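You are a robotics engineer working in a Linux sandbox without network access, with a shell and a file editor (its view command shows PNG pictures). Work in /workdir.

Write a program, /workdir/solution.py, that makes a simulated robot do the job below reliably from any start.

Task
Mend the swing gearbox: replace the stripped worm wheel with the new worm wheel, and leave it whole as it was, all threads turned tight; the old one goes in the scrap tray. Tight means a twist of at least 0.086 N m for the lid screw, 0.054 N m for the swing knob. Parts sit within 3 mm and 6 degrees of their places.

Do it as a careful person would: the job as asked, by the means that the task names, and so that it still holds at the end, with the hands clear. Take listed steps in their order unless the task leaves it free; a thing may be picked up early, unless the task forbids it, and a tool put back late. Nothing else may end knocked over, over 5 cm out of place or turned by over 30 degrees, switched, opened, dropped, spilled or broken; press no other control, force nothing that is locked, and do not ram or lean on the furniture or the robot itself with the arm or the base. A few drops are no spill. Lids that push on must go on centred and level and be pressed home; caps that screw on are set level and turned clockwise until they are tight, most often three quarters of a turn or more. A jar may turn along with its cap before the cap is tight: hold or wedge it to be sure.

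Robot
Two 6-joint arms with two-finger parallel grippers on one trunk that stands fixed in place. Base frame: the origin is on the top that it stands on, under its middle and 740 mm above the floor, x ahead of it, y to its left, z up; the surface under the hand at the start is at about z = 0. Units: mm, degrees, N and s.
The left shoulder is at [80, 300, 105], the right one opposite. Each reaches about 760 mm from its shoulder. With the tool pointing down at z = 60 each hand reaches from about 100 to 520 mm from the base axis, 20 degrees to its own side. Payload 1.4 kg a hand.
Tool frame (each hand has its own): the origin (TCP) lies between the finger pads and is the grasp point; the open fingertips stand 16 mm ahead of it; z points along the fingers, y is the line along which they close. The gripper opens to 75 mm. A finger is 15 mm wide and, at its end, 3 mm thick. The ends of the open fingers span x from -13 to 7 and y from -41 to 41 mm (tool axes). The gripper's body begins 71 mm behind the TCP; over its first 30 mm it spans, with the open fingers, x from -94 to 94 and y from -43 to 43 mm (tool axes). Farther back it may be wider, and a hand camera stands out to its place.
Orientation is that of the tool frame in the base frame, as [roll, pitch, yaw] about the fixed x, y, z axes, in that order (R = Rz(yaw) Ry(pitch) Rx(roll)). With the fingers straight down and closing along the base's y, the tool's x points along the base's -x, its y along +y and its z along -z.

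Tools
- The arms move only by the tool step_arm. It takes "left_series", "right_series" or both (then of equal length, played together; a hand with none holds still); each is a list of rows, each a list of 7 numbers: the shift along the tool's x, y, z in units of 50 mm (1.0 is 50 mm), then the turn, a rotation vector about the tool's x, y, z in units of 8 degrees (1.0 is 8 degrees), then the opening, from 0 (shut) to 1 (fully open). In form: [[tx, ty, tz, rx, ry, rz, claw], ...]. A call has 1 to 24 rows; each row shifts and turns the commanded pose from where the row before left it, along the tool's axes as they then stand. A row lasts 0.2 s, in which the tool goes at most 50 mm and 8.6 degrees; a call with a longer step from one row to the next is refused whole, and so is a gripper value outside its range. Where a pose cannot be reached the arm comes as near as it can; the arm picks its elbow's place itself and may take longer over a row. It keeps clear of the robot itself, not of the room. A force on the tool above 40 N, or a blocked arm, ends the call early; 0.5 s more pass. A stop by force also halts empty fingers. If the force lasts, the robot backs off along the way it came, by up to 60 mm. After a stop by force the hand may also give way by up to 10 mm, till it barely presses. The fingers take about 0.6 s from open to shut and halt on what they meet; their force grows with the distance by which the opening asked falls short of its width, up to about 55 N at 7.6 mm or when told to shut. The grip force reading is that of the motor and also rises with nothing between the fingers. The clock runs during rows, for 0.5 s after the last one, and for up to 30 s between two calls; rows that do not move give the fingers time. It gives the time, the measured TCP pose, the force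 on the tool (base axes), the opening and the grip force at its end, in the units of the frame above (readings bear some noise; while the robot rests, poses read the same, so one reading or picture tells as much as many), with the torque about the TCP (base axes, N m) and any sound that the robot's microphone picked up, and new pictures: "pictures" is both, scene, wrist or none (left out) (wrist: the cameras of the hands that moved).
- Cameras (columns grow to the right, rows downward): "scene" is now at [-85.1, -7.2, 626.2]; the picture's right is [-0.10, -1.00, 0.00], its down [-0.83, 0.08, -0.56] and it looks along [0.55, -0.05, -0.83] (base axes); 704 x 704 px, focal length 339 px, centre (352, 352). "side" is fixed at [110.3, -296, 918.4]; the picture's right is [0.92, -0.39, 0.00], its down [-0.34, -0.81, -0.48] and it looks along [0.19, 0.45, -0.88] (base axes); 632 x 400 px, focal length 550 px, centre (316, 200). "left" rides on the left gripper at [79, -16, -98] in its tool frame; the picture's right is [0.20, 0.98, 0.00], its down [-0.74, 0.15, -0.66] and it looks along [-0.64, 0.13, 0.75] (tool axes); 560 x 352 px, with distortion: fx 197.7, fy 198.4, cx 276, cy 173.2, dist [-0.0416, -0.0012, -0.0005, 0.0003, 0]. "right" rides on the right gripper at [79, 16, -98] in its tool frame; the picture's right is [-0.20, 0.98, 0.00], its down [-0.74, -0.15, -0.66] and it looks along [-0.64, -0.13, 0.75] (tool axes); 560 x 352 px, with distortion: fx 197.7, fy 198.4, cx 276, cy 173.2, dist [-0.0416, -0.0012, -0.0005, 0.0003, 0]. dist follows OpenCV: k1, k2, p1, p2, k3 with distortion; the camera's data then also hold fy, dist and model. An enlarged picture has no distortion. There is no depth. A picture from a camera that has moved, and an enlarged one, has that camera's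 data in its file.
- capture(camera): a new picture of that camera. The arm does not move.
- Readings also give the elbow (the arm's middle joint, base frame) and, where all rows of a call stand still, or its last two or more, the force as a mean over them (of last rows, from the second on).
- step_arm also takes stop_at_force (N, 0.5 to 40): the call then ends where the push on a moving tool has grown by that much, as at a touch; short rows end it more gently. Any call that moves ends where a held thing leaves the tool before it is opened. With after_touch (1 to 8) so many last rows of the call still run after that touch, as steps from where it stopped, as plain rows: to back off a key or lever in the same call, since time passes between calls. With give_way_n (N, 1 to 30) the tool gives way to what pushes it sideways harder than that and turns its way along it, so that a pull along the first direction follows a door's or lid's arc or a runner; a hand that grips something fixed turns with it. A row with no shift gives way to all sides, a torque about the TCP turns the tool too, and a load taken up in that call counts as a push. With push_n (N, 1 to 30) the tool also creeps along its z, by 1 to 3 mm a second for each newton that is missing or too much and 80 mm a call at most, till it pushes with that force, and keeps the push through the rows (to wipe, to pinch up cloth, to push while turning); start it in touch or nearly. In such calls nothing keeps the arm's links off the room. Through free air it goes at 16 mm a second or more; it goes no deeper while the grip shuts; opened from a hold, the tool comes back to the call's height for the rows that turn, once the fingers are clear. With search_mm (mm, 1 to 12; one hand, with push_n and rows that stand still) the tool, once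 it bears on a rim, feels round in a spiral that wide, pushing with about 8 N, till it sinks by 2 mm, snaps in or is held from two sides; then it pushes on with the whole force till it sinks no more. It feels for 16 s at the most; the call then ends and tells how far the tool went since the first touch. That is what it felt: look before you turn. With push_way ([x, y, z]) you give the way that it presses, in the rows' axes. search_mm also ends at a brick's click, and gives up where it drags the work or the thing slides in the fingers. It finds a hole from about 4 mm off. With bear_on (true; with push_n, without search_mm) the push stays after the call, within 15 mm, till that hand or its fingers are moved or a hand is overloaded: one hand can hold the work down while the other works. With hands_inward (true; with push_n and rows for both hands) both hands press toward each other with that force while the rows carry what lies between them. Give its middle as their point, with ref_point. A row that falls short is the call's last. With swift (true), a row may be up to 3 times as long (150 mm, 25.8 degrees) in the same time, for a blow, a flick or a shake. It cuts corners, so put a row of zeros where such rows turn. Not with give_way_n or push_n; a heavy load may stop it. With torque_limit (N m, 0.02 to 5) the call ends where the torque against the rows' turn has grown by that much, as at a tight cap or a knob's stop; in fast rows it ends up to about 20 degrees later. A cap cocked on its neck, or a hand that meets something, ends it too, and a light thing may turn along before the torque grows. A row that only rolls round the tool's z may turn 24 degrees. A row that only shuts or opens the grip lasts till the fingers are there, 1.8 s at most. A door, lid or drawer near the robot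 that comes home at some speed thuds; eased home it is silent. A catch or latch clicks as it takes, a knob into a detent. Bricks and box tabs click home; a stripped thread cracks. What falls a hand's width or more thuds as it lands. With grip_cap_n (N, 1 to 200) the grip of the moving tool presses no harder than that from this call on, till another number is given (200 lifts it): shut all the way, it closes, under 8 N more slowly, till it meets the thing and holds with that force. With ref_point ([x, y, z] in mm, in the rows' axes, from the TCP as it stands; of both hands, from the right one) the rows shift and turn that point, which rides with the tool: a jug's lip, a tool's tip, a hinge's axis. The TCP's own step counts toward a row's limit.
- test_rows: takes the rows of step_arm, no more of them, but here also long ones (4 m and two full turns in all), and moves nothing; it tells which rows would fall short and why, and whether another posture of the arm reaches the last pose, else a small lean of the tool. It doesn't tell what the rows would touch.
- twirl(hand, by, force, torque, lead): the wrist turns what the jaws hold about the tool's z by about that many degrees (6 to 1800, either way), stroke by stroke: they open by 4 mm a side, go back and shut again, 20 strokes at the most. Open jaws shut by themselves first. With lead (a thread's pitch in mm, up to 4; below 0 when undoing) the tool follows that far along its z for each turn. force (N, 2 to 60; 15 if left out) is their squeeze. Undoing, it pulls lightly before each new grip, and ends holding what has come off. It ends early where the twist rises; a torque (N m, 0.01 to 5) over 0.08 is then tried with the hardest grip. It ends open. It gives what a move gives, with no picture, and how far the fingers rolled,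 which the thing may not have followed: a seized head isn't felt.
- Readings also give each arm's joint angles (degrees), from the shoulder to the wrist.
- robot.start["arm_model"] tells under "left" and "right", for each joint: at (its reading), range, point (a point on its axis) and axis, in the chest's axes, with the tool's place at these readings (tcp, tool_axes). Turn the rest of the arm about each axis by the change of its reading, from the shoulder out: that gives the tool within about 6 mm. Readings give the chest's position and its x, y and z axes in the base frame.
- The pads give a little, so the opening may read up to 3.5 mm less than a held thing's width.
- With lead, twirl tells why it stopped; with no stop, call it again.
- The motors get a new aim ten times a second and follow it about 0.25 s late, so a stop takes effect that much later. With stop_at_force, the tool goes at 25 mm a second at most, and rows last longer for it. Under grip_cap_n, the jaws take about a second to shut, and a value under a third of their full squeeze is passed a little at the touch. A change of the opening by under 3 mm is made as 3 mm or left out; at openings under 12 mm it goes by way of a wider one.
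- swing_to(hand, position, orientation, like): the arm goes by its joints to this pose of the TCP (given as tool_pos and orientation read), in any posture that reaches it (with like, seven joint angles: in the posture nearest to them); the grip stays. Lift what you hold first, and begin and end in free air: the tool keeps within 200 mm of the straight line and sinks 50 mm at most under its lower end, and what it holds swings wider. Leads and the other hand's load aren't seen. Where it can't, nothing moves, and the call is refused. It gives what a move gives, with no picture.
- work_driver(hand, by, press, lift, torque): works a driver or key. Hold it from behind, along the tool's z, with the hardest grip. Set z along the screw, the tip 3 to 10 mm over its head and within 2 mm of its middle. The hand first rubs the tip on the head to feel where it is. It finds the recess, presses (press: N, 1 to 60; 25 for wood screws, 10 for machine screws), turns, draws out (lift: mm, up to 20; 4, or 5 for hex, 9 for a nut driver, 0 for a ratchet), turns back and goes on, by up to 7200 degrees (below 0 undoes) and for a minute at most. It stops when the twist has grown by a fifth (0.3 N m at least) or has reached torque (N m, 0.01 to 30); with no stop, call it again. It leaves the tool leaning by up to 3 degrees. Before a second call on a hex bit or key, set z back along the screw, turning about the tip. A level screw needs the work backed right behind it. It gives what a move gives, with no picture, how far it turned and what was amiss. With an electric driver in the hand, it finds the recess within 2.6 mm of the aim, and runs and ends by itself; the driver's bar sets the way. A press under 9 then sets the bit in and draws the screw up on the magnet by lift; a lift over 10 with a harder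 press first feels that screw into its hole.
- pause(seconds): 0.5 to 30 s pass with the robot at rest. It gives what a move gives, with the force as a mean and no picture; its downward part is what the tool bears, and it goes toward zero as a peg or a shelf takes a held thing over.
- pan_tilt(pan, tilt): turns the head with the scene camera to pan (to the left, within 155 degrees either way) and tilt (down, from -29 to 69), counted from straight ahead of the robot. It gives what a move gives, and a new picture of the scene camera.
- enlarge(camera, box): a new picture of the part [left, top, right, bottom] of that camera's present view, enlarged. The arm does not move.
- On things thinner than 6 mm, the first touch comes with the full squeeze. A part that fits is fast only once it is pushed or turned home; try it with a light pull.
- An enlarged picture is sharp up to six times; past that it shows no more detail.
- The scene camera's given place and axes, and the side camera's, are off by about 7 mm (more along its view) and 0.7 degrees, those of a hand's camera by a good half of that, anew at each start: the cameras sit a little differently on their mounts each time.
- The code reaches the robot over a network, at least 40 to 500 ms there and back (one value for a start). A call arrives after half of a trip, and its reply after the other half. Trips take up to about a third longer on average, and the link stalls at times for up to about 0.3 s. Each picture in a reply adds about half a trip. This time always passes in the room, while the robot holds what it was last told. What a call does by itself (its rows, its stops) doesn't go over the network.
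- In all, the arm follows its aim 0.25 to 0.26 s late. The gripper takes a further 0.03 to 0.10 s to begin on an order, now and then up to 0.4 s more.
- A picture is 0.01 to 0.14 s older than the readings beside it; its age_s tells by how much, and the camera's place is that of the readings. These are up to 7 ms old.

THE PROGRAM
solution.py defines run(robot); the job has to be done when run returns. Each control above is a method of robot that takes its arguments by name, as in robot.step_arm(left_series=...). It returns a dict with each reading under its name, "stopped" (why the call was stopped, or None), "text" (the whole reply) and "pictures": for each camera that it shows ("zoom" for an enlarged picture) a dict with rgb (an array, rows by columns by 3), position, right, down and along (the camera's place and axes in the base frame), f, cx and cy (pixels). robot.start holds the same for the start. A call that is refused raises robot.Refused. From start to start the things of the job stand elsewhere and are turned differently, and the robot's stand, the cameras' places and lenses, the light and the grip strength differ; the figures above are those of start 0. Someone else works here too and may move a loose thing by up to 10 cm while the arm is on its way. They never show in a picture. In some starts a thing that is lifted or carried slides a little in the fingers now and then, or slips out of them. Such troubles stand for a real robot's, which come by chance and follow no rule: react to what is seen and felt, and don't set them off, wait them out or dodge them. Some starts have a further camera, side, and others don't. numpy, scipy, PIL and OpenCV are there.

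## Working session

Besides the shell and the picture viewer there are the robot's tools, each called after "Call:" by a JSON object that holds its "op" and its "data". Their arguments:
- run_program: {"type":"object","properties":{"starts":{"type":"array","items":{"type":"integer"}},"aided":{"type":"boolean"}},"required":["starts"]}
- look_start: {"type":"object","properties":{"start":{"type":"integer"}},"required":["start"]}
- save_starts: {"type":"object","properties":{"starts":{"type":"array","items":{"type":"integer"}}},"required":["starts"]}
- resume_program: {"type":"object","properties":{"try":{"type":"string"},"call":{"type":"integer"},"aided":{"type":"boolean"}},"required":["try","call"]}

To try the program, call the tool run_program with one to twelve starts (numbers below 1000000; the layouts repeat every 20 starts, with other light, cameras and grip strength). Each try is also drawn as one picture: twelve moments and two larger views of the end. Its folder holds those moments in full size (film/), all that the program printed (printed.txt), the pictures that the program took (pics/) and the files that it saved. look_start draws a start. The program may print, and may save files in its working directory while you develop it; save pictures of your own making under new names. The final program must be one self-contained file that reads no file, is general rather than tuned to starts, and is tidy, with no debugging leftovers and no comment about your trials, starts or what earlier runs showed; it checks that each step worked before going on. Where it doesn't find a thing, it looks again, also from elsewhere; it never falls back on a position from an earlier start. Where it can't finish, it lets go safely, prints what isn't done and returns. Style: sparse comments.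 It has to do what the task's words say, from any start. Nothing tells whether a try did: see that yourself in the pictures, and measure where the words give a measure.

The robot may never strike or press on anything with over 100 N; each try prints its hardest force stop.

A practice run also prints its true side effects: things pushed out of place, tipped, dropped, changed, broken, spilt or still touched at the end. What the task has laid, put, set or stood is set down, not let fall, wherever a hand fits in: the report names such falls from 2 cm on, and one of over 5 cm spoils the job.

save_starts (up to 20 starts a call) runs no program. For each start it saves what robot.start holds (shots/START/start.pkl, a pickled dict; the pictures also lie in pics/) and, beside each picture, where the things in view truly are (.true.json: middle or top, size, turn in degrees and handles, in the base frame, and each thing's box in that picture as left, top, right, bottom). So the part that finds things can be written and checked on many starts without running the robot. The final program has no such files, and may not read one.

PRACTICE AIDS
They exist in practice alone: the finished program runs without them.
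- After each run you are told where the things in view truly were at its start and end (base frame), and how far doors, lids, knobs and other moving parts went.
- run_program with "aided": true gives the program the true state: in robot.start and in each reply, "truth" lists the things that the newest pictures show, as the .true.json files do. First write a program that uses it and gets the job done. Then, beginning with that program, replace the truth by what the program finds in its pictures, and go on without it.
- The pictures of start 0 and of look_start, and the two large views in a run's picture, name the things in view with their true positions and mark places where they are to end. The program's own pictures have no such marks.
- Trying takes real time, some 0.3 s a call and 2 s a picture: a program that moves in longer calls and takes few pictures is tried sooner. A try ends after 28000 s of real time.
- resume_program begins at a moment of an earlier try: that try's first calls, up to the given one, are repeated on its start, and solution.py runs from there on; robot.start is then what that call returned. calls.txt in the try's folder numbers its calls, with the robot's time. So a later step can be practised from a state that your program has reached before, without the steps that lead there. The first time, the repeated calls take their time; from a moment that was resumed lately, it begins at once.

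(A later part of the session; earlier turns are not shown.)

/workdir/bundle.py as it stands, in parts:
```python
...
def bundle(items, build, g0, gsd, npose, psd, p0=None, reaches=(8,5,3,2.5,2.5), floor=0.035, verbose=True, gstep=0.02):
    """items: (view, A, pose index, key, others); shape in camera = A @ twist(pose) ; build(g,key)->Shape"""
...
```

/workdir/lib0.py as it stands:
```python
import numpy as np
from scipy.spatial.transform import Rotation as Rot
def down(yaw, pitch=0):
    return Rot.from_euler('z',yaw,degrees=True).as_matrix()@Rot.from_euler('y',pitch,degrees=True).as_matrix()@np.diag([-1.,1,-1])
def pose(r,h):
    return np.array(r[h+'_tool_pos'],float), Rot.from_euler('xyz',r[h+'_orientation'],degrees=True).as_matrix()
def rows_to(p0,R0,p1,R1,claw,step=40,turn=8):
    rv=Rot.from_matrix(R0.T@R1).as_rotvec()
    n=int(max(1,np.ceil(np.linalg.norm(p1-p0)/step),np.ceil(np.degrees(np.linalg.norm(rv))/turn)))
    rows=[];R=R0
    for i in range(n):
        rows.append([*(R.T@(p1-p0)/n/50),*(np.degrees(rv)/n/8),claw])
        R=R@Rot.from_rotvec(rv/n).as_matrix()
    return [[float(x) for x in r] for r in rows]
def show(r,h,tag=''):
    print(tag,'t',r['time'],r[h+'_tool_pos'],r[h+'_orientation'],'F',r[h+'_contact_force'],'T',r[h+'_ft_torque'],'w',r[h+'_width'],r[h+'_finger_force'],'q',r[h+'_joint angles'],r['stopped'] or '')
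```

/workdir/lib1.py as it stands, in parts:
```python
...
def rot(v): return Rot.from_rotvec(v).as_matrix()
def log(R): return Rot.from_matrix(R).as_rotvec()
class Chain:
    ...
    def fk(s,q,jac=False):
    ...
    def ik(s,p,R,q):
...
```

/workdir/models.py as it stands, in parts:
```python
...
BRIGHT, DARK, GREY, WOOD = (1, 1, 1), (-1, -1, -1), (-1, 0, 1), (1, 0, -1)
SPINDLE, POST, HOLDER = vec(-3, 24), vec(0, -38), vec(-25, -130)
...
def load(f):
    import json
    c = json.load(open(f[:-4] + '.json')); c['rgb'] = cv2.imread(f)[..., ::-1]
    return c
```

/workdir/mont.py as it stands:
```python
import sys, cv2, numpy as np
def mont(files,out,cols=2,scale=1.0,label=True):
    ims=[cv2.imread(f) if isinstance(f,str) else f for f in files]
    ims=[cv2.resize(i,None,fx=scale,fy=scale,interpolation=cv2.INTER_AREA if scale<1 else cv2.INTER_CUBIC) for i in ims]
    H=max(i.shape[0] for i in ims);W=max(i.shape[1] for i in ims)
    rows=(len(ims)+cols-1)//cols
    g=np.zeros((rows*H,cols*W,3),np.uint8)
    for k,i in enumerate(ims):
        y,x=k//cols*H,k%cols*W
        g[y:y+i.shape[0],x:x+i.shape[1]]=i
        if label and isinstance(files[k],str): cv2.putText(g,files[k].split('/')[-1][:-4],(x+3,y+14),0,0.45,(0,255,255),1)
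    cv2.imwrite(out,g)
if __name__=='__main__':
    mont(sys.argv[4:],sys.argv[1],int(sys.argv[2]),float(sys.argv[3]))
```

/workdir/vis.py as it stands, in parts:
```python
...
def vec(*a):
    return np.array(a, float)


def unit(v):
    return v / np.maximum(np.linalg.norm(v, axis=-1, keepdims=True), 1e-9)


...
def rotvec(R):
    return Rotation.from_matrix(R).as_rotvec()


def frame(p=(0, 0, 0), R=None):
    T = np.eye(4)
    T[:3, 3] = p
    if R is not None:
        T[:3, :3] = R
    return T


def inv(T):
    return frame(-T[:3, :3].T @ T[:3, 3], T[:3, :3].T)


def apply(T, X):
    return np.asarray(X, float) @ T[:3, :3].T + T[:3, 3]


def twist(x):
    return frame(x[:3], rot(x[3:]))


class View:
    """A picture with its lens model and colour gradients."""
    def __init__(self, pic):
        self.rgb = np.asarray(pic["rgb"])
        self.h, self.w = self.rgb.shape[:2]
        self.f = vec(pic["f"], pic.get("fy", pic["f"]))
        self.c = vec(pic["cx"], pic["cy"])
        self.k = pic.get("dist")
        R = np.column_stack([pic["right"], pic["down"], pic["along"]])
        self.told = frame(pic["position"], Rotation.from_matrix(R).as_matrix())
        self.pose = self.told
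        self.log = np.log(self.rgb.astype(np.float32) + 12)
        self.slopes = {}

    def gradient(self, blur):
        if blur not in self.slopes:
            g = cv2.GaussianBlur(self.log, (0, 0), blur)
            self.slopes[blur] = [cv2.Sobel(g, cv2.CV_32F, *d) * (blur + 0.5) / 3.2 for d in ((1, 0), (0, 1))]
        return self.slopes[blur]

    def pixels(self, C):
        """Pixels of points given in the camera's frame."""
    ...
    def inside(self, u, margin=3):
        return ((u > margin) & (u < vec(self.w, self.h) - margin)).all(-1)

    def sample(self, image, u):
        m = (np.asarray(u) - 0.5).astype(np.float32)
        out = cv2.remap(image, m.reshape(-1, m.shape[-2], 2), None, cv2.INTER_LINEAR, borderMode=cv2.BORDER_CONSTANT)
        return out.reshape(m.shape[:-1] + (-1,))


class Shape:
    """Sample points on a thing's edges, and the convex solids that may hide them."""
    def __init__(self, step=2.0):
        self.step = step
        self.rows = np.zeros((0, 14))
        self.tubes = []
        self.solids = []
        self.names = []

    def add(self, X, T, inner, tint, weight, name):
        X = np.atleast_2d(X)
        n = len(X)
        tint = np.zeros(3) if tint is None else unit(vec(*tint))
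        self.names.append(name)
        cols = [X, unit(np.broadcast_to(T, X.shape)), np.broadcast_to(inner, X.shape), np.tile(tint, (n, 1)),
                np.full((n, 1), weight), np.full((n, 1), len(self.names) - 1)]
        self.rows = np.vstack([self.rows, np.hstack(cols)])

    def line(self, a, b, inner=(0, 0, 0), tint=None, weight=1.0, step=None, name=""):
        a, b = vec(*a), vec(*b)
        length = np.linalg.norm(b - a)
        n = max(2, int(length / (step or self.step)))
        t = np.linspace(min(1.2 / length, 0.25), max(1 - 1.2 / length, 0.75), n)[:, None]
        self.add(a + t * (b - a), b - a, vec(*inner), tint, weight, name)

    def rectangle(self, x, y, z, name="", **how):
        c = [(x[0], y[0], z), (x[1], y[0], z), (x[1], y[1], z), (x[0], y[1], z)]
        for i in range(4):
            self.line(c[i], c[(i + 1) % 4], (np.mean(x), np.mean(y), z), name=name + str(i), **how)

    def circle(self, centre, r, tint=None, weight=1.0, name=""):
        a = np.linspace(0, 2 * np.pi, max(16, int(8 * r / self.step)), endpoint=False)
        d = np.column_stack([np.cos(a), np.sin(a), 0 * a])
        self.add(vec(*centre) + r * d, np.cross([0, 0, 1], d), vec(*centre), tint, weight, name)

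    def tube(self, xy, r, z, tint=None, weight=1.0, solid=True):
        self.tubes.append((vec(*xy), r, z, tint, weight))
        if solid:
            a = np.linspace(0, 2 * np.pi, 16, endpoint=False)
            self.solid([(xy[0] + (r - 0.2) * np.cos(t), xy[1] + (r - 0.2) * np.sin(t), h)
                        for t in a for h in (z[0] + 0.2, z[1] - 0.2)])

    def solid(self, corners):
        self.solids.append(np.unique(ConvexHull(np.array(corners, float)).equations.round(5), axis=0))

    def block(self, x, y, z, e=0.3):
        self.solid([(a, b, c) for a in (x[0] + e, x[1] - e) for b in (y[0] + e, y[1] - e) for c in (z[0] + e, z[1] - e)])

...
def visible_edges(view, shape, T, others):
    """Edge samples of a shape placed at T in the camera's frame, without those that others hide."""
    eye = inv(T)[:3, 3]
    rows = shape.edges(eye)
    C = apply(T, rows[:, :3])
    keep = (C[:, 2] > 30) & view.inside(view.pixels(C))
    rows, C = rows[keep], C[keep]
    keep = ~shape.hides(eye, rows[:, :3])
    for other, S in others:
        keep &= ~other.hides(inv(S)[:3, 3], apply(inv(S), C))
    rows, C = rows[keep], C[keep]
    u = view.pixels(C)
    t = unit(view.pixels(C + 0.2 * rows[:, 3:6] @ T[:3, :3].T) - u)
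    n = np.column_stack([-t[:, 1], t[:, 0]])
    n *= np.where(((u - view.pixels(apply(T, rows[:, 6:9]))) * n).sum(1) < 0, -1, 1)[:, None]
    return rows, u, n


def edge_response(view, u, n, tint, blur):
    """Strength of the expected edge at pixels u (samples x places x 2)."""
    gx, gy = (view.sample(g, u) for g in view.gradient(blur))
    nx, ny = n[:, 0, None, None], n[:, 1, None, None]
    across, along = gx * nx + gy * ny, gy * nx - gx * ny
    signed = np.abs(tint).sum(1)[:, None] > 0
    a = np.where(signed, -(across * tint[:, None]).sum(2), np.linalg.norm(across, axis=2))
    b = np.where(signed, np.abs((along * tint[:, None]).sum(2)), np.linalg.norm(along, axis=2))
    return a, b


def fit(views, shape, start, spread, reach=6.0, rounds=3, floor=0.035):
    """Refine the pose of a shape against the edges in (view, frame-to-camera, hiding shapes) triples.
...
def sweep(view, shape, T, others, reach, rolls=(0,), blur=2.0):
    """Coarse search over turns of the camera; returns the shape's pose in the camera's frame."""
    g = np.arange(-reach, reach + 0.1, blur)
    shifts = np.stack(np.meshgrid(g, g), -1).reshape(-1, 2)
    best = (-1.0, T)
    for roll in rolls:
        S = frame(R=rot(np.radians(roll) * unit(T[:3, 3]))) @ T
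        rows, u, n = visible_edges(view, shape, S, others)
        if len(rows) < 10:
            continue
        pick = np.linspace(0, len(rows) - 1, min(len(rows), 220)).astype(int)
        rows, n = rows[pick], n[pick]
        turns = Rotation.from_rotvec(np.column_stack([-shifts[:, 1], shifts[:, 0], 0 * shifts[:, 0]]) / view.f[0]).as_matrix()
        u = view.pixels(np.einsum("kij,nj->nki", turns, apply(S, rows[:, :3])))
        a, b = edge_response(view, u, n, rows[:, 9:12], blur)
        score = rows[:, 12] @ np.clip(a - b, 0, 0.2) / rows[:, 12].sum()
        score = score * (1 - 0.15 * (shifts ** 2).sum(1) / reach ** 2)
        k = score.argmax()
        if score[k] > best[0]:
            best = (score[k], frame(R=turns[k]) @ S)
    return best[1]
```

View /workdir/pics/m.png

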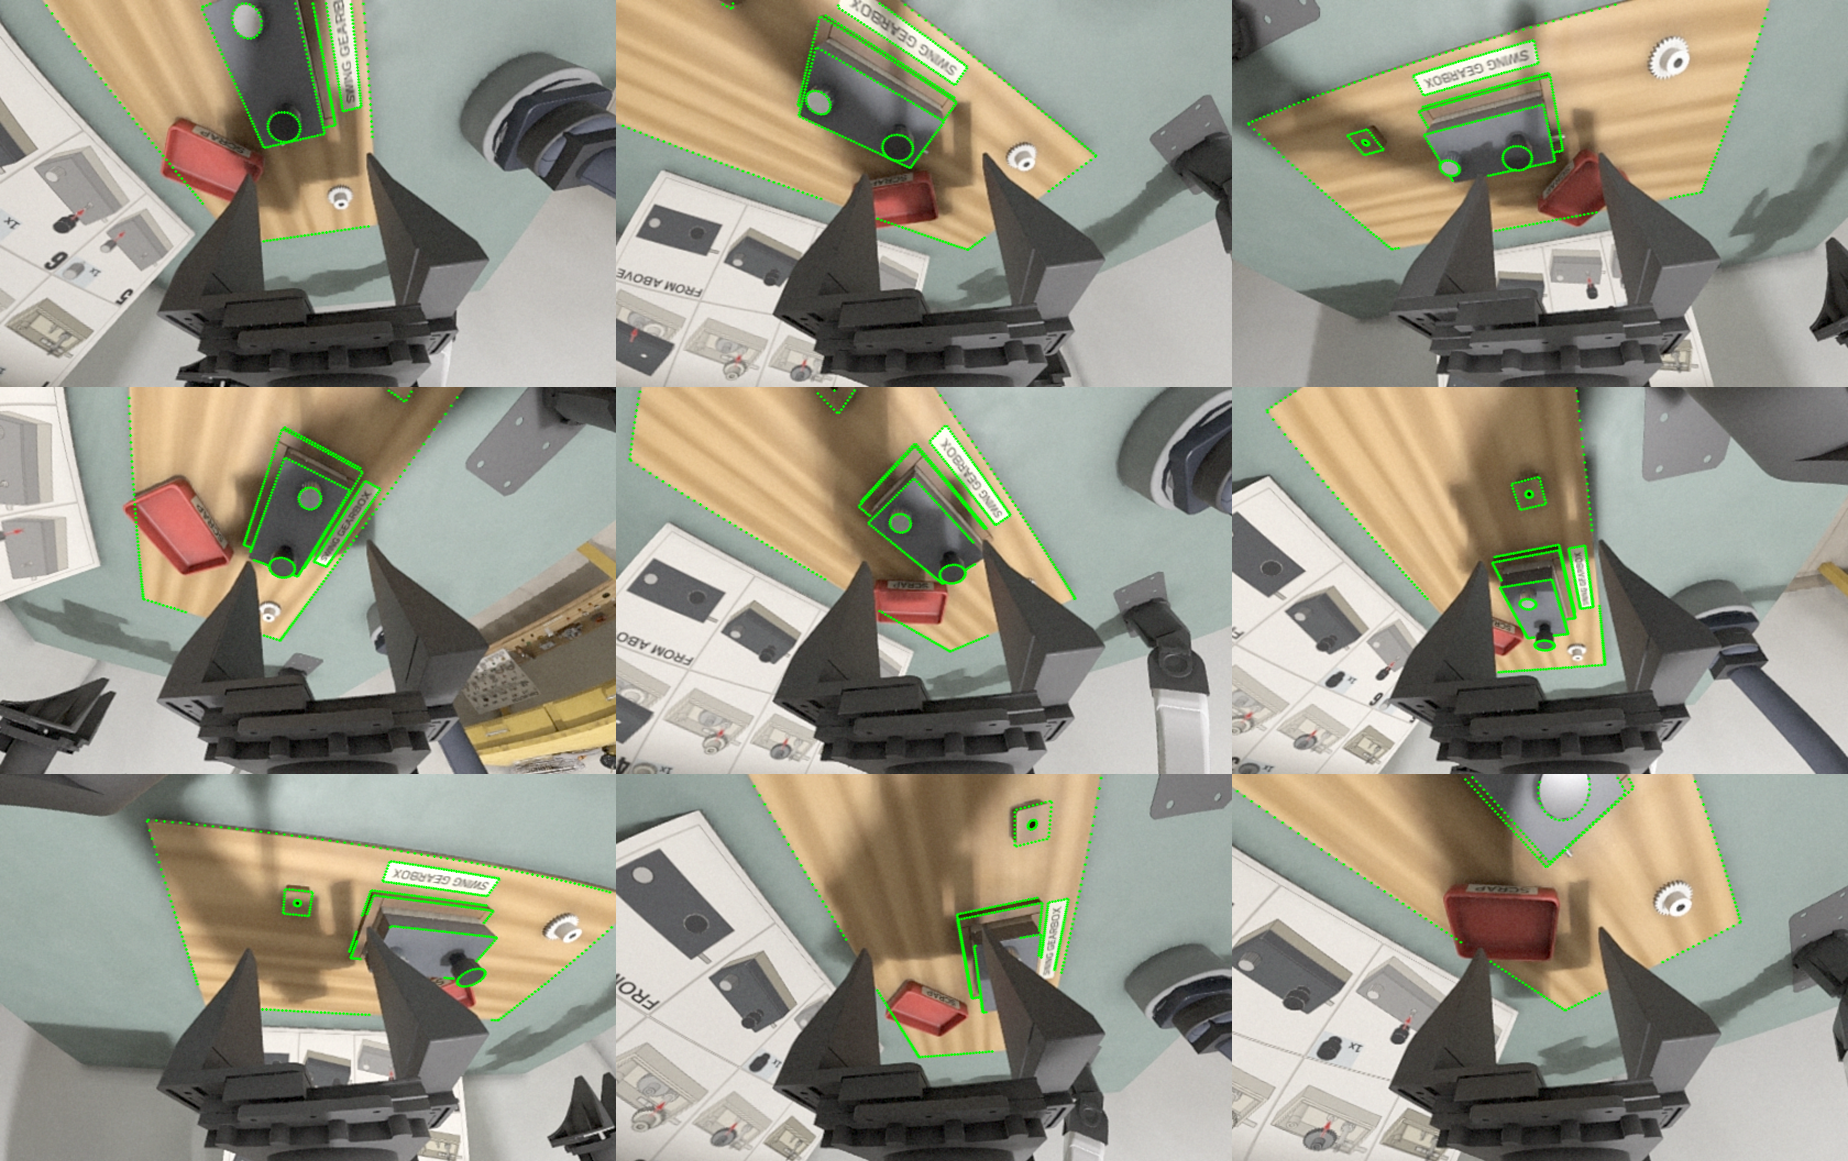

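```bash
cd /workdir; python3 - <<'EOF'
s=open('vis.py').read()
s=s.replace("""        self.log = np.log(self.rgb.astype(np.float32) + 12)
""","""        self.image = self.rgb.astype(np.float32)
        self.level = cv2.GaussianBlur(self.image, (0, 0), 2.5) + 12
""").replace("cv2.GaussianBlur(self.log,","cv2.GaussianBlur(self.image,")
s=s.replace("np.zeros((0, 14))","np.zeros((0, 17))")
s=s.replace("def add(self, X, T, inner, tint, weight, name):","def add(self, X, T, inner, tint, weight, name, facing=(0, 0, 0)):")
s=s.replace("np.full((n, 1), len(self.names) - 1)]","np.full((n, 1), len(self.names) - 1), np.broadcast_to(facing, X.shape)]")
s=s.replace('step=None, name=""):','step=None, name="", facing=(0, 0, 0)):').replace("vec(*inner), tint, weight, name)","vec(*inner), tint, weight, name, facing)")
s=s.replace('''def rectangle(self, x, y, z, name="", **how):''','''def rectangle(self, x, y, z, name="", side=0, **how):
        """side: 1 keeps the edges whose wall faces the camera, -1 those whose wall is turned away."""''')
s=s.replace('''            self.line(c[i], c[(i + 1) % 4], (np.mean(x), np.mean(y), z), name=name + str(i), **how)''','''            out = vec(*((0, -1, 0), (1, 0, 0), (0, 1, 0), (-1, 0, 0))[i])
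            self.line(c[i], c[(i + 1) % 4], (np.mean(x), np.mean(y), z), name=name, facing=side * out, **how)''')
s=s.replace('''def circle(self, centre, r, tint=None, weight=1.0, name=""):''','''def circle(self, centre, r, tint=None, weight=1.0, name="", side=0):''')
s=s.replace("vec(*centre), tint, weight, name)","vec(*centre), tint, weight, name, side * d)")
s=s.replace("keep = (C[:, 2] > 30) & view.inside(view.pixels(C))","keep = (C[:, 2] > 30) & view.inside(view.pixels(C)) & (((eye - rows[:, :3]) * rows[:, 14:]).sum(1) >= 0)")
s=s.replace('''def edge_response(view, u, n, tint, blur):''','''def edge_response(view, u, n, tint, blur, local=False):''')
s=s.replace('''    gx, gy = (view.sample(g, u) for g in view.gradient(blur))
''','''    level = np.maximum(view.sample(view.level, u), 12)
    if not local:
        level = level.mean(1, keepdims=True)
    gx, gy = (view.sample(g, u) / level for g in view.gradient(blur))
''').replace("rows[:, 9:12], blur)","rows[:, 9:12], blur, True)")
open('vis.py','w').write(s)
EOF
python3 t8.py
cat > t10.py <<'EOF'
from bundle import *
from mont import mont
import pickle
np.set_printoptions(precision=2,suppress=True,linewidth=200)
names='bx0 bx1 by bz bfoot lx0 lx1 ly fx fy fz kx ky kw hr lidx lidy lidz lidb sx sy sr px py pr knobz screwz blockz'.split()
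g0=vec(-75,165,250,12,1,-66,-48,55,38.5,62.5,22,-25,-130,12,3,28,52,53,36,-3,24,11.3,0,-38,8.3,82,69,26)
gsd=np.full(len(g0),2.0);gsd[[0,1,2]]=0.15;gsd[[15,16]]=0.5
class Fixed(Shape):
    pass
def build(g,key):
    p=dict(zip(names,g));globals().update(p)
    s=Shape(2.513)
    s.rectangle((bx0,bx1),(-by,by),bz,tint=WOOD,step=8.13,side=-1,name='board')
    s.rectangle((bx0,bx1),(-by,by),bfoot,tint=WOOD,step=8.13,side=1,name='boardfoot',weight=0.3)
    s.rectangle((lx0,lx1),(-ly,ly),12.1,tint=(0.2,0.5,1),name='label')
    s.rectangle((-fx,fx),(-fy,fy),fz,name='frame_far',side=-1,tint=DARK,weight=0.5)
    s.rectangle((-fx,fx),(-fy,fy),fz,name='frame_near',side=1,tint=BRIGHT,weight=0.5)
    s.rectangle((-fx,fx),(-fy,fy),12,name='framefoot',side=1,tint=DARK,weight=0.5)
    s.block((-38,38),(-62,62),(12,21.5))
    s.rectangle(kx+vec(-kw,kw),ky+vec(-kw,kw),blockz,name='block_far',side=-1,tint=DARK,weight=0.5)
    s.rectangle(kx+vec(-kw,kw),ky+vec(-kw,kw),blockz,name='block_near',side=1,tint=BRIGHT,weight=0.5)
    s.circle((kx,ky,blockz),hr,tint=DARK,name='hole')
    s.rectangle((-lidx,lidx),(-lidy,lidy),lidz,name='lid_far',side=-1,tint=(-1,-0.5,0.3))
    s.rectangle((-lidx,lidx),(-lidy,lidy),lidz,name='lid_near',side=1,tint=BRIGHT,weight=0.5)
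    s.rectangle((-lidx,lidx),(-lidy,lidy),lidb,name='lid_foot',side=1,tint=DARK,weight=0.5)
    s.block((-27.5,27.5),(-51.5,51.5),(12,52.5))
    s.circle((sx,sy,knobz),sr,name='knob_far',side=-1,tint=DARK,weight=0.5)
    s.circle((sx,sy,knobz),sr,name='knob_near',side=1,weight=0.5)
    s.tube(SPINDLE,11,(66,81.5),weight=0)
    s.circle((px,py,screwz),pr,name='screw',weight=0.5)
    s.tube(POST,8,(53,68.5),weight=0)
    return s
F=pickle.load(open('fits.pkl','rb'))
items=[(View(l['pic']),T,i,0,oth) for i,(f,l,T,oth,sh) in enumerate(F)]
print(sorted(round(x[4],2) for x in F)[:8])
g,P,sd=bundle(items,build,g0,gsd,len(items),(5,5,5,2,2,2),reaches=(6,4,3,2.5,2.5),gstep=0.002)
print(', '.join(f'{n} {a:.2f}±{b:.2f}' for n,a,b in zip(names,g,sd)))
pickle.dump([(f,l,T@twist(p),oth,sh) for (f,l,T,oth,sh),p in zip(F,P)],open('fits2.pkl','wb'))
EOF
python3 t10.py
```

```text
37
reach 6 share 0.909 rms 0.392
reach 4 share 0.91 rms 0.366
reach 3 share 0.911 rms 0.354
reach 2.5 share 0.909 rms 0.352
reach 2.5 share 0.91 rms 0.351
reach 2.5 share 0.911 rms 0.351
BC 2435 0.87 0.00; AB 420 0.82 -0.05; AD 366 0.77 0.01; DE 1952 0.96 -0.01; EF 1577 0.98 0.01; AG 180 0.81 0.04
[  4.88  14.44  -7.8   13.53 -41.51   4.97   2.71  15.41   5.28   7.58 -12.46   5.68  16.73   5.4    1.34  -0.26   0.26  -0.2 ]
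[0.42 0.45 0.46 0.47 0.61 0.41 0.03 0.43 0.41 0.04 0.43 0.42 0.19 1.19 0.06 0.05 0.06 0.03]
[3.53 2.26 3.61] [0.17 0.14 0.19]
[-0.05 -0.12  0.05 -0.    0.   -0.  ]
[0.69, 0.69, 0.69, 0.71, 0.73, 0.74, 0.74, 0.75]
reach 6 share 0.766 rms 0.322
reach 4 share 0.771 rms 0.31
reach 3 share 0.771 rms 0.304
reach 2.5 share 0.772 rms 0.304
reach 2.5 share 0.772 rms 0.304
board 7011 0.94 0.00; boardfoot 1142 0.96 0.02; label 7677 0.93 0.01; frame_far 4339 0.52 -0.05; frame_near 4311 0.65 -0.11; framefoot 4387 0.75 0.15; block_far 959 0.47 -0.06; block_near 857 0.76 0.01; hole 920 0.97 -0.06; lid_far 5278 0.67 -0.00; lid_near 3586 0.65 0.01; lid_foot 3670 0.79 -0.11; knob_far 1402 0.78 -0.09; knob_near 1216 0.70 -0.00; screw 1568 0.86 0.03
bx0 -75.09±0.06, bx1 165.00±0.10, by 250.03±0.12, bz 11.25±0.14, bfoot 3.75±0.22, lx0 -66.08±0.05, lx1 -47.87±0.05, ly 55.11±0.05, fx 38.56±0.04, fy 62.59±0.05, fz 22.98±0.08, kx -25.01±0.06, ky -130.05±0.10, kw 10.94±0.04, hr 2.83±0.04, lidx 28.06±0.03, lidy 52.01±0.04, lidz 52.64±0.08, lidb 32.52±0.10, sx -3.09±0.07, sy 23.99±0.06, sr 10.69±0.03, px -0.01±0.08, py -38.06±0.07, pr 8.15±0.04, knobz 81.93±0.11, screwz 68.12±0.15, blockz 25.70±0.12
```

```bash
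cd /workdir; cat > t11.py <<'EOF'
from models import *
from lib1 import Chain,J,pose
import pickle,glob
from scipy.optimize import least_squares
np.set_printoptions(precision=2,suppress=True,linewidth=200)
F=pickle.load(open('fits2.pkl','rb'));MP=pickle.load(open('mounts.pkl','rb'))
for k,f in enumerate(sorted(glob.glob('runs/009_*/data.pkl'))):
    D=pickle.load(open(f,'rb'));G=frame(D['G']);h='right';ch=Chain(D['start'],h)
    Q=[];WT=[];DQ=[]
    for ff,l,T,oth,sh in F:
        if ff==f and l['kind']=='view' and l['h']==h:
            W=frame(*pose(l['r'],h));v=View(l['pic']);A=inv(v.told)@W@twist(MP[2*k])
            Wt=G@inv(T)@A
            q=ch.ik(W[:3,3],W[:3,:3],np.radians(l['r'][h+'_joint angles'])[J]);Q.append(q);WT.append(Wt);DQ.append(np.degrees(ch.ik(Wt[:3,3],Wt[:3,:3],q)-q))
    print(f)
    if k in(3,4):
        for q,d in zip(Q,DQ): print('  ',np.degrees(q).round(0),d)
    def res(x,mode):
        o=[]
        for q,Wt in zip(Q,WT):
            p,R=ch.fk(q+np.radians(x[:6]))
            W=frame(p,R)
            if mode>=1: W=frame(x[6:9])@W
            if mode>=2: W=frame((60,-300,0))@frame(R=rot(np.radians([x[9],x[10],0])))@frame((-60,300,0))@W
            if mode>=3: W=W@twist(np.r_[x[11:14],np.radians([x[14],x[15],0])])
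            o.append(np.r_[Wt[:3,3]-W[:3,3],3*np.degrees(rotvec(Wt[:3,:3]@W[:3,:3].T))])
        return np.array(o)
    for mode in range(4):
        r=least_squares(lambda x:np.r_[res(x,mode).ravel(),x*0.15],np.zeros(16))
        print(' mode',mode,r.x[:[6,9,11,16][mode]],'rms',np.sqrt((res(r.x,mode)**2).mean(0))/[1,1,1,3,3,3])
EOF
python3 t11.py
```

```text
runs/009_start0/data.pkl
 mode 0 [-2.2   2.18 -2.21  4.3  -0.97 -4.55] rms [2.3  1.85 1.35 0.12 0.22 0.19]
 mode 1 [-0.25  0.57 -0.87  4.64 -1.07 -2.63 15.   -2.58 -4.3 ] rms [1.28 0.81 0.43 0.17 0.15 0.17]
 mode 2 [-0.28  0.3  -0.75  4.59 -1.28 -2.66 15.66 -3.2  -4.17 -0.29 -0.04] rms [1.29 0.79 0.4  0.16 0.13 0.16]
 mode 3 [-0.32  0.65 -0.34  4.17 -1.25 -2.71 16.37 -1.73 -4.64 -0.13 -0.23  1.74  0.57 -2.74 -0.05 -0.17] rms [0.74 0.68 0.44 0.15 0.08 0.16]
runs/009_start11/data.pkl
 mode 0 [-0.71  0.87 -0.29  1.35 -0.5  -0.58] rms [1.15 0.79 0.6  0.16 0.13 0.2 ]
 mode 1 [-0.16  0.85 -0.55  1.61 -0.54 -0.03  2.63 -2.39 -1.28] rms [0.81 0.74 0.59 0.17 0.12 0.19]
 mode 2 [-0.23  1.09 -0.15  1.4  -1.12 -0.11  5.54 -2.97 -0.77 -0.08 -0.73] rms [0.88 0.73 0.38 0.1  0.12 0.18]
 mode 3 [-0.25  1.22  0.07  1.17 -1.19 -0.14  6.02 -2.51 -1.58 -0.05 -0.8   0.82  0.24 -2.07  0.08 -0.05] rms [0.7  0.71 0.42 0.09 0.11 0.18]
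runs/009_start12/data.pkl
 mode 0 [ 1.17 -0.28  0.44 -0.62  1.87  1.84] rms [0.91 0.69 0.59 0.15 0.15 0.16]
 mode 1 [ 0.48  0.12 -0.27 -0.38  1.89  1.15 -4.11  0.78 -1.26] rms [0.68 0.39 0.31 0.15 0.13 0.16]
 mode 2 [ 0.39  0.53  0.03 -0.6   1.49  1.06 -2.07  0.63 -0.44  0.1  -0.64] rms [0.71 0.37 0.21 0.08 0.13 0.16]
 mode 3 [ 0.37  0.65 -0.05 -0.56  1.4   1.05 -1.82  1.13 -0.18  0.11 -0.71  0.88 -0.22  0.29  0.08 -0.03] rms [0.45 0.43 0.21 0.06 0.13 0.16]
runs/009_start15/data.pkl
   [ 53.  17.  85.  79.  89. -37.] [ 1.8   0.56  0.21 -0.05  3.43 -1.17]
   [47. 17. 83. 79. 90.  1.] [ 1.71  0.33  0.14  0.05  3.25 -1.29]
   [42. 17. 85. 79. 90. 41.] [ 1.81  0.56 -0.17  0.25  3.17 -1.22]
   [ 47.   0. 103.  77.  90. -81.] [ 1.13  0.39  0.05  0.17  3.11 -1.48]
   [ 42.   8.  95.  77.  90. -19.] [ 1.77  0.2   0.12  0.12  3.21 -1.28]
   [ 33. -11. 118.  74.  90. -57.] [ 1.67 -0.04  0.24  0.06  2.97 -1.26]
   [ 22.  -7. 115.  73.  90.   1.] [ 1.78  0.04  0.13  0.14  2.82 -1.25]
   [ 28.   9.  98.  73.  90. -61.] [ 0.92  0.39 -0.29  0.4   2.78 -1.65]
   [ 45.  32.  65.  79.  90. -15.] [ 1.56  0.06  0.55 -0.13  3.28 -1.59]
   [ 50.  12.  82.  84.  90. -40.] [ 1.27  0.41 -0.04  0.32  3.15 -1.31]
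 mode 0 [ 1.52  0.33  0.07  0.15  3.11 -1.34] rms [0.82 1.14 0.67 0.21 0.12 0.21]
 mode 1 [ 1.29  0.48 -0.62  0.67  3.11 -1.57 -1.41  0.51 -2.28] rms [0.82 1.12 0.62 0.21 0.12 0.21]
 mode 2 [ 1.2   1.1  -0.11  0.32  2.5  -1.67  1.91  0.02 -1.16  0.07 -1.02] rms [0.89 1.13 0.42 0.08 0.11 0.21]
 mode 3 [ 0.98  1.4  -0.5   0.53  2.48 -1.91  2.07  1.39 -0.94  0.12 -1.1   1.61  1.19  0.92  0.04 -0.06] rms [0.59 0.69 0.43 0.06 0.1  0.2 ]
runs/009_start7/data.pkl
   [ 60.  11.  92.  78.  89. -30.] [ 3.78 -1.81  2.53 -4.39  0.99  6.37]
   [54. 11. 92. 78. 90.  8.] [ 3.55 -2.24  2.89 -4.42  0.95  6.01]
   [49.  8. 95. 77. 90. 47.] [ 3.52 -2.42  2.79 -4.22  0.94  5.94]
   [ 56.  -6. 109.  77.  90. -73.] [ 4.13 -2.08  1.68 -3.46  0.77  6.99]
   [ 49.  -0. 104.  77.  90. -12.] [ 3.94 -2.74  2.65 -3.93  1.    6.43]
   [ 42. -20. 124.  76.  90. -48.] [ 4.83 -3.66  1.81 -2.43  0.81  7.46]
   [ 27. -17. 123.  75.  90.   6.] [ 3.19 -4.2   2.33 -2.52  0.63  5.62]
   [ 33.  -0. 108.  72.  90. -56.] [ 2.12 -3.65  3.16 -3.73  0.54  4.99]
   [ 50.  27.  75.  78.  90. -10.] [ 2.71 -3.37  5.25 -5.98  0.96  5.06]
   [ 57.   5.  90.  83.  90. -32.] [ 4.21 -2.43  2.92 -4.53  1.2   6.9 ]
 mode 0 [ 3.41 -2.28  2.36 -3.71  0.8   6.02] rms [2.59 3.22 3.56 0.32 0.37 0.17]
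 mode 1 [  0.45   0.87  -1.93  -2.96   0.65   3.06 -22.42  -2.88  -4.54] rms [0.6  0.85 0.61 0.24 0.15 0.17]
 mode 2 [  0.21   1.39  -1.05  -3.58  -0.51   2.89 -17.21  -4.1   -1.64  -0.19  -1.43] rms [0.58 0.72 0.28 0.14 0.12 0.18]
 mode 3 [  0.08   1.67  -1.3   -3.4   -0.55   2.73 -16.92  -3.36  -0.75  -0.11  -1.46   1.1    0.77   1.09   0.13  -0.13] rms [0.36 0.43 0.29 0.1  0.09 0.18]
runs/009_start9/data.pkl
 mode 0 [ 1.55 -1.2   1.2  -1.3   2.68  2.79] rms [0.82 1.26 1.11 0.19 0.21 0.18]
 mode 1 [ 0.73 -0.29 -0.14 -0.98  2.66  1.96 -6.21  0.78 -1.65] rms [0.68 0.87 0.54 0.18 0.19 0.18]
 mode 2 [ 0.67  0.36  0.11 -1.18  2.39  1.9  -4.33  0.75 -0.98  0.17 -0.75] rms [0.71 0.88 0.48 0.14 0.17 0.18]
 mode 3 [ 0.48  0.58 -0.34 -0.84  2.22  1.7  -4.23  1.65 -0.84  0.2  -0.75  1.21  0.62  1.12  0.27 -0.  ] rms [0.47 0.68 0.45 0.08 0.14 0.18]
```

```bash
cd /workdir; cat > models.py <<'EOF'
from vis import *

BRIGHT, DARK, WOOD, CREAM, SLATE = (1, 1, 1), (-1, -1, -1), (1, 0, -1), (0.2, 0.5, 1), (-1, -0.5, 0.3)
UP = vec(0, 0, 1)
BOARD_TOP = 12.0
SPINDLE, POST, HOLDER = vec(-3, 24), vec(0, -38), vec(-25, -130)


def landmarks():
    s = Shape(2.5)
    s.rectangle((-75, 165), (-250, 250), 11.3, tint=WOOD, step=8, side=-1)
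    s.rectangle((-75, 165), (-250, 250), 3.7, tint=WOOD, step=8, side=1, weight=0.3)
    s.rectangle((-66, -47.9), (-55.1, 55.1), 12.1, tint=CREAM)
    s.block((-38.5, 38.5), (-62.5, 62.5), (12, 23))
    s.block((-28, 28), (-52, 52), (12, 36))
    return s


def bench():
    s = landmarks()
    x, y = (-38.55, 38.55), (-62.55, 62.55)
    s.rectangle(x, y, 23, side=-1, tint=DARK, weight=0.2)
    s.rectangle(x, y, 23, side=1, tint=BRIGHT, weight=0.3)
    s.rectangle(x, y, 12, side=1, tint=DARK, weight=0.3)
    x, y = HOLDER[0] + vec(-11, 11), HOLDER[1] + vec(-11, 11)
    s.rectangle(x, y, 25.7, side=-1, tint=DARK, weight=0.2)
    s.rectangle(x, y, 25.7, side=1, tint=BRIGHT, weight=0.3)
    s.circle((*HOLDER, 25.7), 2.85, tint=DARK)
    s.block(x, y, (12, 25.7))
    return s


def lid(s=None, z=0.0):
    """The lid, with its foot at height z."""
    s = s or Shape(2.5)
    x, y = (-28.05, 28.05), (-52, 52)
    s.rectangle(x, y, z + 20.15, side=-1, tint=SLATE)
    s.rectangle(x, y, z + 20.15, side=1, tint=BRIGHT, weight=0.5)
    s.rectangle(x, y, z, side=1, tint=DARK, weight=0.5)
    s.block(x, y, (z, z + 20.15))
    return s


def finger_outline(width, eye_y):
    s = Shape(1.6)
    for side in (1, -1):
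        def at(x, y, z):
            return x, side * (width / 2 + y), z
        front, back, heel = at(4.9, -0.2, 14.45), at(-7.8, -0.25, 13.55), at(-41.5, 1.35, -25)
        tip, knee, root = at(5.0, 2.7, 15.4), at(5.3, 7.6, -12.45), at(5.7, 16.7, -35)
        tint = (-1, -0.8, -0.4)
        s.line(back, heel, at(0, 8, -10), tint, weight=0.5)
        s.line(front, back, at(0, 8, 0), tint, step=2.5)
        s.line(front, tip, at(0, 2, -10), tint, weight=3)
        s.line(tip, knee, at(0, -5, 0), tint)
        s.line(knee, root, at(0, -5, -20), tint)
    return s


def gripper(width):
    s = Shape()
    for side in (1, -1):
        y = width / 2
        for part in ([(6.5, -1.2, 16.5), (6.5, 4, 16.5), (-9, -1.2, 16), (-9, 4, 16), (7, -1.2, -13), (7, 9, -13), (-33, -1.2, -13), (-33, 8, -13)],
                     [(7, -1.2, -12), (7, 9, -12), (-33, -1.2, -12), (-33, 8, -12), (9, -1.2, -72), (9, 30, -58), (9, 30, -72), (-85, 0, -72), (-85, 22, -72)]):
            s.solid([(a, side * (y + b), c) for a, b, c in part])
    s.block((-95, 5), (-62, 62), (-110, -66))
    return s
EOF
cat > dev.py <<'EOF'
from models import *
import json
np.set_printoptions(precision=2, suppress=True, linewidth=200)
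def canvas(view, scale=2):
    return cv2.resize(np.clip(255*(view.rgb[..., ::-1]/255.)**0.7,0,255).astype(np.uint8), None, fx=scale, fy=scale, interpolation=cv2.INTER_CUBIC)
def draw(view, shape, T, others=(), scale=2, im=None, col=(0,255,0)):
    if im is None: im = canvas(view, scale)
    rows, u, n = visible_edges(view, shape, T, others)
    for p in u:
        cv2.circle(im, (int((p[0]*scale-0.5)*8), int((p[1]*scale-0.5)*8)), 5, col, -1, cv2.LINE_AA, 3)
    return im
def load(f):
    c = json.load(open(f[:-4] + '.json')); c['rgb'] = cv2.imread(f)[..., ::-1]
    return c
def show(r,h,tag=''):
    print(tag,'t',r['time'],r[h+'_tool_pos'],r[h+'_orientation'],'F',r[h+'_contact_force'],'T',r[h+'_ft_torque'],'w',r[h+'_width'],r[h+'_finger_force'],'q',r[h+'_joint angles'],r['stopped'] or '')
def extra(r):
    keys=('left_','right_','chest','time','head','pictures')
    return ' | '.join(l for l in r['text'].split('\n') if not l.startswith(keys))
def pr(T):
    return f"{T[:3,3]} lean {np.degrees(T[:2,2]*np.sign(T[2,2]))} yaw {np.degrees(np.arctan2(-T[0,1],T[1,1])):.1f}"
EOF
cat > arm.py <<'EOF'
from models import *

JOINTS = [0, 1, 3, 4, 5, 6]
OPEN = 75.0


def spin(deg):
    return rot(np.radians(deg) * UP)


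def down(p, yaw):
    """Tool pose at p with the fingers straight down."""
    return frame(p, spin(yaw) @ np.diag([-1.0, 1, -1]))


def raised(T, dz):
    return frame(dz * UP) @ T


def gap(A, B):
    """Shift and turn that lead from pose B to pose A."""
    return np.r_[A[:3, 3] - B[:3, 3], rotvec(A[:3, :3] @ B[:3, :3].T)]


def between(A, B, t):
    d = gap(B, A) * t
    return frame(A[:3, 3] + d[:3], rot(d[3:]) @ A[:3, :3])


class Chain:
    """Kinematics of one arm, as its motors read it."""

    def __init__(self, start, side):
        m, chest = start["arm_model"][side], vec(*start["chest position"])
        self.at = np.radians(m["at"])[JOINTS]
        self.limits = np.radians(np.array(m["range"])[JOINTS] + [2.0, -2.0])
        self.points = np.array(m["point"])[JOINTS] + chest
        self.axes = unit(np.array(m["axis"])[JOINTS])
        self.tool = frame(chest + m["tcp"], Rotation.from_matrix(np.transpose(m["tool_axes"])).as_matrix())

    def pose(self, q, jacobian=False):
        T, axes, points = np.eye(4), [], []
        for R, a, p in zip(rot(self.axes * (q - self.at)[:, None]), self.axes, self.points):
            axes.append(T[:3, :3] @ a)
            points.append(apply(T, p))
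            T = T @ frame(p - R @ p, R)
        T = T @ self.tool
        if jacobian:
            return T, np.vstack([np.cross(axes, T[:3, 3] - np.array(points)).T, np.transpose(axes)])
        return T

    def solve(self, goal, q, bounded=True):
        """Joint angles for a pose; at a joint's end the place is kept and the tool leans."""
        q = np.array(q, float)
        lo, hi = self.limits.T if bounded else (-9.0, 9.0)
        w = vec(1, 1, 1, 30, 30, 30)
        for _ in range(40):
            T, J = self.pose(q, True)
            e, J = gap(goal, T) * w, J * w[:, None]
            d = np.linalg.solve(J.T @ J + 2 * np.eye(6), J.T @ e)
            J = J * ~(((q >= hi) & (d > 0)) | ((q <= lo) & (d < 0)))
            d = np.linalg.solve(J.T @ J + 2 * np.eye(6), J.T @ e)
            q = np.clip(q + d * min(1, 0.25 / max(np.abs(d).max(), 1e-9)), lo, hi)
            if np.abs(d).max() < 2e-5:
                break
        return q


class Hand:
    """One arm, steered in the board's frame by what its camera sees.

    A Kalman filter holds how the true pose departs from the readings: joint offsets,
    joint play, and a shift and tilt of the arm's foot."""

    PLAY = np.radians([0.25, 0.15, 0.15, 0.15, 0.15, 0.2])

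    def __init__(self, robot, side, board):
        self.robot, self.side, self.board = robot, side, board
        self.chain = Chain(robot.start, side)
        self.foot = frame(self.chain.points[0])
        self.error = np.zeros(17)
        self.cov = np.diag(np.r_[np.radians([1, 1.2, 1.2, 2.5, 2.5, 2.5]), self.PLAY, 10, 6, 4, np.radians([0.4, 0.8])] ** 2)
        self.lag = np.zeros(6)
        self.mount = None
        self.load = None
        self.note(robot.start)
        self.command = self.read
        self.opening = OPEN
        self.fixed_at = self.q
        cam = View(robot.start["pictures"][side])
        self.mount = inv(self.read) @ cam.told

    def note(self, reply):
        s = self.side
        self.reply = reply
        self.read = frame(reply[s + "_tool_pos"], Rotation.from_euler("xyz", reply[s + "_orientation"], degrees=True).as_matrix())
        self.q = self.chain.solve(self.read, np.radians(reply[s + "_joint angles"])[JOINTS], False)
        self.width = reply[s + "_width"]
        return reply

    def stand(self, error):
        return inv(self.board) @ self.foot @ twist(np.r_[error[12:], 0]) @ inv(self.foot)

    def predict(self, q, error=None):
        e = self.error if error is None else error
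        return self.stand(e) @ self.chain.pose(q + e[:6] + e[6:12])

    @property
    def pose(self):
        return self.predict(self.q)

    def joints_for(self, goal, seed=None):
        """Motor angles that truly bring the tool to goal."""
        offset = self.error[:6] + self.error[6:12]
        seed = self.q if seed is None else seed
        ideal = self.chain.solve(inv(self.stand(self.error)) @ goal, seed + offset, False) - offset
        lo, hi = self.chain.limits.T
        if ((ideal > lo) & (ideal < hi)).all():
            return ideal
        q = np.clip(ideal, lo, hi)
        for _ in range(3):
            now, d = self.chain.pose(q), gap(self.board @ goal, self.board @ self.predict(q))
            q = self.chain.solve(frame(now[:3, 3] + d[:3], rot(d[3:]) @ now[:3, :3]), q)
        return q

    def learn(self, seen, spread):
        """Take in a measured tool pose with its covariance."""
        keep = np.ones(17)
        keep[6:12] = np.exp(-np.abs(self.q - self.fixed_at).max() / 0.1 - 0.2)
        self.fixed_at = self.q
        self.error *= keep
        self.cov *= np.outer(keep, keep)
        self.cov[6:12, 6:12] += np.diag(self.PLAY ** 2 * (1 - keep[6] ** 2))
        prior = self.error.copy()
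        h = np.r_[np.full(12, 1e-4), 0.01, 0.01, 0.01, 1e-4, 1e-4]
        for _ in range(2):
            now = self.pose
            H = np.column_stack([gap(self.predict(self.q, self.error + h * e), now) / (h @ e) for e in np.eye(17)])
            K = self.cov @ H.T @ np.linalg.inv(H @ self.cov @ H.T + spread)
            self.error = prior + K @ (gap(seen, now) + H @ (self.error - prior))
        self.cov = self.cov - K @ H @ self.cov

    def rows_through(self, poses, opening):
        rows = []
        for T in poses:
            d = inv(self.command) @ T
            n = int(max(1, np.ceil(np.linalg.norm(d[:3, 3]) / 48), np.ceil(np.degrees(np.linalg.norm(rotvec(d[:3, :3]))) / 8.3)))
            start = self.command
            for i in range(1, n + 1):
                step = between(start, T, i / n)
                d = inv(self.command) @ step
                rows.append([float(v) for v in (*d[:3, 3] / 50, *np.degrees(rotvec(d[:3, :3])) / 8, opening / OPEN)])
                self.command = step
        return rows

    def send(self, poses, opening=None, **options):
        """Play commanded poses, a row each. Returns why the arm stopped, if it did."""
        self.opening = self.opening if opening is None else float(np.clip(opening, 0, OPEN))
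        rows = self.rows_through(poses, self.opening)
        for i in range(0, len(rows), 24):
            reply = self.note(self.robot.step_arm(**{self.side + "_series": rows[i:i + 24]}, **options))
            if reply["stopped"]:
                self.command = self.read
                return reply["stopped"]
        return None

    def aim(self, q):
        return self.chain.pose(np.clip(q + self.lag, *self.chain.limits.T))

    def line(self, A, B, step, turn=7.0):
        """Motor angles along a straight line, step mm apart."""
        d = gap(B, A)
        n = int(max(1, np.ceil(np.linalg.norm(d[:3]) / step), np.ceil(np.degrees(np.linalg.norm(d[3:])) / turn)))
        path, q = [], self.q
        for i in range(1, n + 1):
            q = self.joints_for(between(A, B, i / n), q)
            path.append(q)
        return path

    def go(self, *goals, step=25.0, opening=None, **options):
        path, A = [], self.pose
        for B in goals:
            path += self.line(A, B, step)
            A = B
        return self.send([self.aim(q) for q in path], opening, **options)

    def stroke(self, goal, rise=15.0, opening=None, free=True, **options):
        """Come down on goal so that friction holds each joint back by the same amount every time."""
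        top = raised(goal, rise)
        q = self.joints_for(top)
        back = self.joints_for(raised(top, 6), q) + np.radians([1.2, -2.6, 0, 0, 1.8, 2.0])
        path = [q] if self.pose[2, 3] < top[2, 3] - 5 else []
        path += [back, back, (back + q) / 2, q] + self.line(top, goal, 5.0)
        stop = self.send([self.aim(q) for q in path + path[-1:]], opening, **options)
        if free and not stop:
            self.lag = self.chain.solve(self.command, self.q, False) - self.q
        return stop

    def picture(self, box=None):
        if box is None:
            return View(self.robot.capture(camera=self.side)["pictures"][self.side])
        return View(self.robot.enlarge(camera=self.side, box=[float(v) for v in box])["pictures"]["zoom"])

    def blockers(self):
        """What rides with the tool and hides the board, in the camera's frame."""
        M = inv(self.mount)
        return [(gripper(self.width), M)] + ([(self.load[0], M @ self.load[1])] if self.load else [])

    def fix(self, scene, view=None, wide=False):
        """Measure the true pose against the board. Returns the view, or None if the board wasn't recognised."""
        view = view or self.picture()
        hide = self.blockers()
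        seen = [(view, np.eye(4), hide)]
        T = inv(self.pose @ self.mount)
        share = 0.0
        if not wide:
            found, share, cov = fit(seen, scene, T, (2, 2, 2, 0.6, 0.6, 0.6), reach=5)
        if share < 0.68:
            marks = landmarks()
            marks.solids = scene.solids
            S = sweep(view, marks, T, hide, 30 if wide else 12, (-6, -3, 0, 3, 6) if wide else (0,))
            S = fit(seen, marks, S, (12, 12, 12, 4, 4, 4), reach=16, rounds=4)[0]
            other = fit(seen, scene, S, (3, 3, 3, 1, 1, 1), reach=4)
            if other[1] > share + 0.03:
                found, share, cov = other
        self.share = share
        if share < 0.55:
            return None
        tool = inv(found) @ inv(self.mount)
        A = np.eye(6)
        A[:3, 3:] = np.cross(np.eye(3), tool[:3, 3]).T
        self.learn(tool, A @ cov @ A.T + np.diag(vec(0.1, 0.1, 0.1, 5e-4, 5e-4, 5e-4) ** 2))
        view.pose = inv(found)
        return view

    def calibrate(self):
        """Find where the camera sits by the outline of the fingers."""
        A, seen = inv(self.mount), []
        for opening in (50, OPEN):
            self.send([self.command] * 4, opening)
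            seen.append((self.picture((176, 105, 376, 231)), finger_outline(self.width, 0)))
        view, outline = seen[-1]
        S = sweep(view, outline, A, [], 42, blur=3.0)
        T = frame(A[:3, :3].T @ (apply(S, 10 * UP) - apply(A, 10 * UP)))
        T = fit([(view, A, [])], outline, T, (4, 3, 4, 0.2, 0.2, 0.2), reach=16, rounds=4)[0]
        fits = [fit([(v, A, [])], s, T, (2, 2, 2, 0.1, 0.1, 0.1), reach=4) for v, s in seen]
        print('calib', [(f[0][:3, 3].round(2), round(f[1], 2)) for f in fits])
        if min(f[1] for f in fits) < 0.6:
            return False
        self.mount = inv(A @ between(fits[0][0], fits[1][0], 0.5))
        return True
EOF
cat > solution.py <<'EOF'
import sys, pickle
sys.path.insert(0,'/workdir')
from arm import *
from dev import *
def align(H,S,goal,tol=0.5,n=5,**k):
    for i in range(n):
        H.stroke(goal,**k); pred=H.pose; v=H.fix(S); e=gap(goal,H.pose)
        print('  align',i,'err',e[:3],np.degrees(e[3:]),'innov',gap(H.pose,pred)[:3],round(H.share,2),'lag',np.degrees(H.lag))
        if np.linalg.norm(e[:2])<tol and abs(e[2])<1.5: break
def run(robot):
    r=robot.start
    G=np.array([t['centre'] for t in r['truth'] if t['name']=='gearbox lid'][0])*[1,1,0]
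    H=Hand(robot,'right',frame(G)); h='right'
    S=lid(bench(),32.5)
    H.go(down((0,-80,130),50)); H.fix(S,wide=True); print(pr(H.pose),H.share)
    H.calibrate(); H.fix(S); print(pr(H.pose),H.share)
    yaw=50
    H.go(down((*SPINDLE,125),yaw),opening=45)
    align(H,S,down((*SPINDLE,115),yaw),n=2,tol=0)
    align(H,S,down((*SPINDLE,84),yaw),n=4,tol=0,rise=18)
    H.picture((206,100,346,188))
    show(H.reply,h)
    r=H.note(robot.twirl(hand=h,by=-360,lead=-1.0)); show(r,h,'twirl'); print(extra(r))
    H.fix(S); print(pr(H.pose),H.share); H.picture((206,100,346,188))
    for i in range(4):
        r=H.note(robot.twirl(hand=h,by=-720,lead=-1.0)); show(r,h,'twirl'); print(extra(r))
        H.fix(S); print(pr(H.pose),H.share); H.picture((206,100,346,188))
        print([t for t in robot.capture(camera='scene')['truth'] if 'knob' in t['name']])
        if H.width<24: break
EOF
```

```text
(no output)
```

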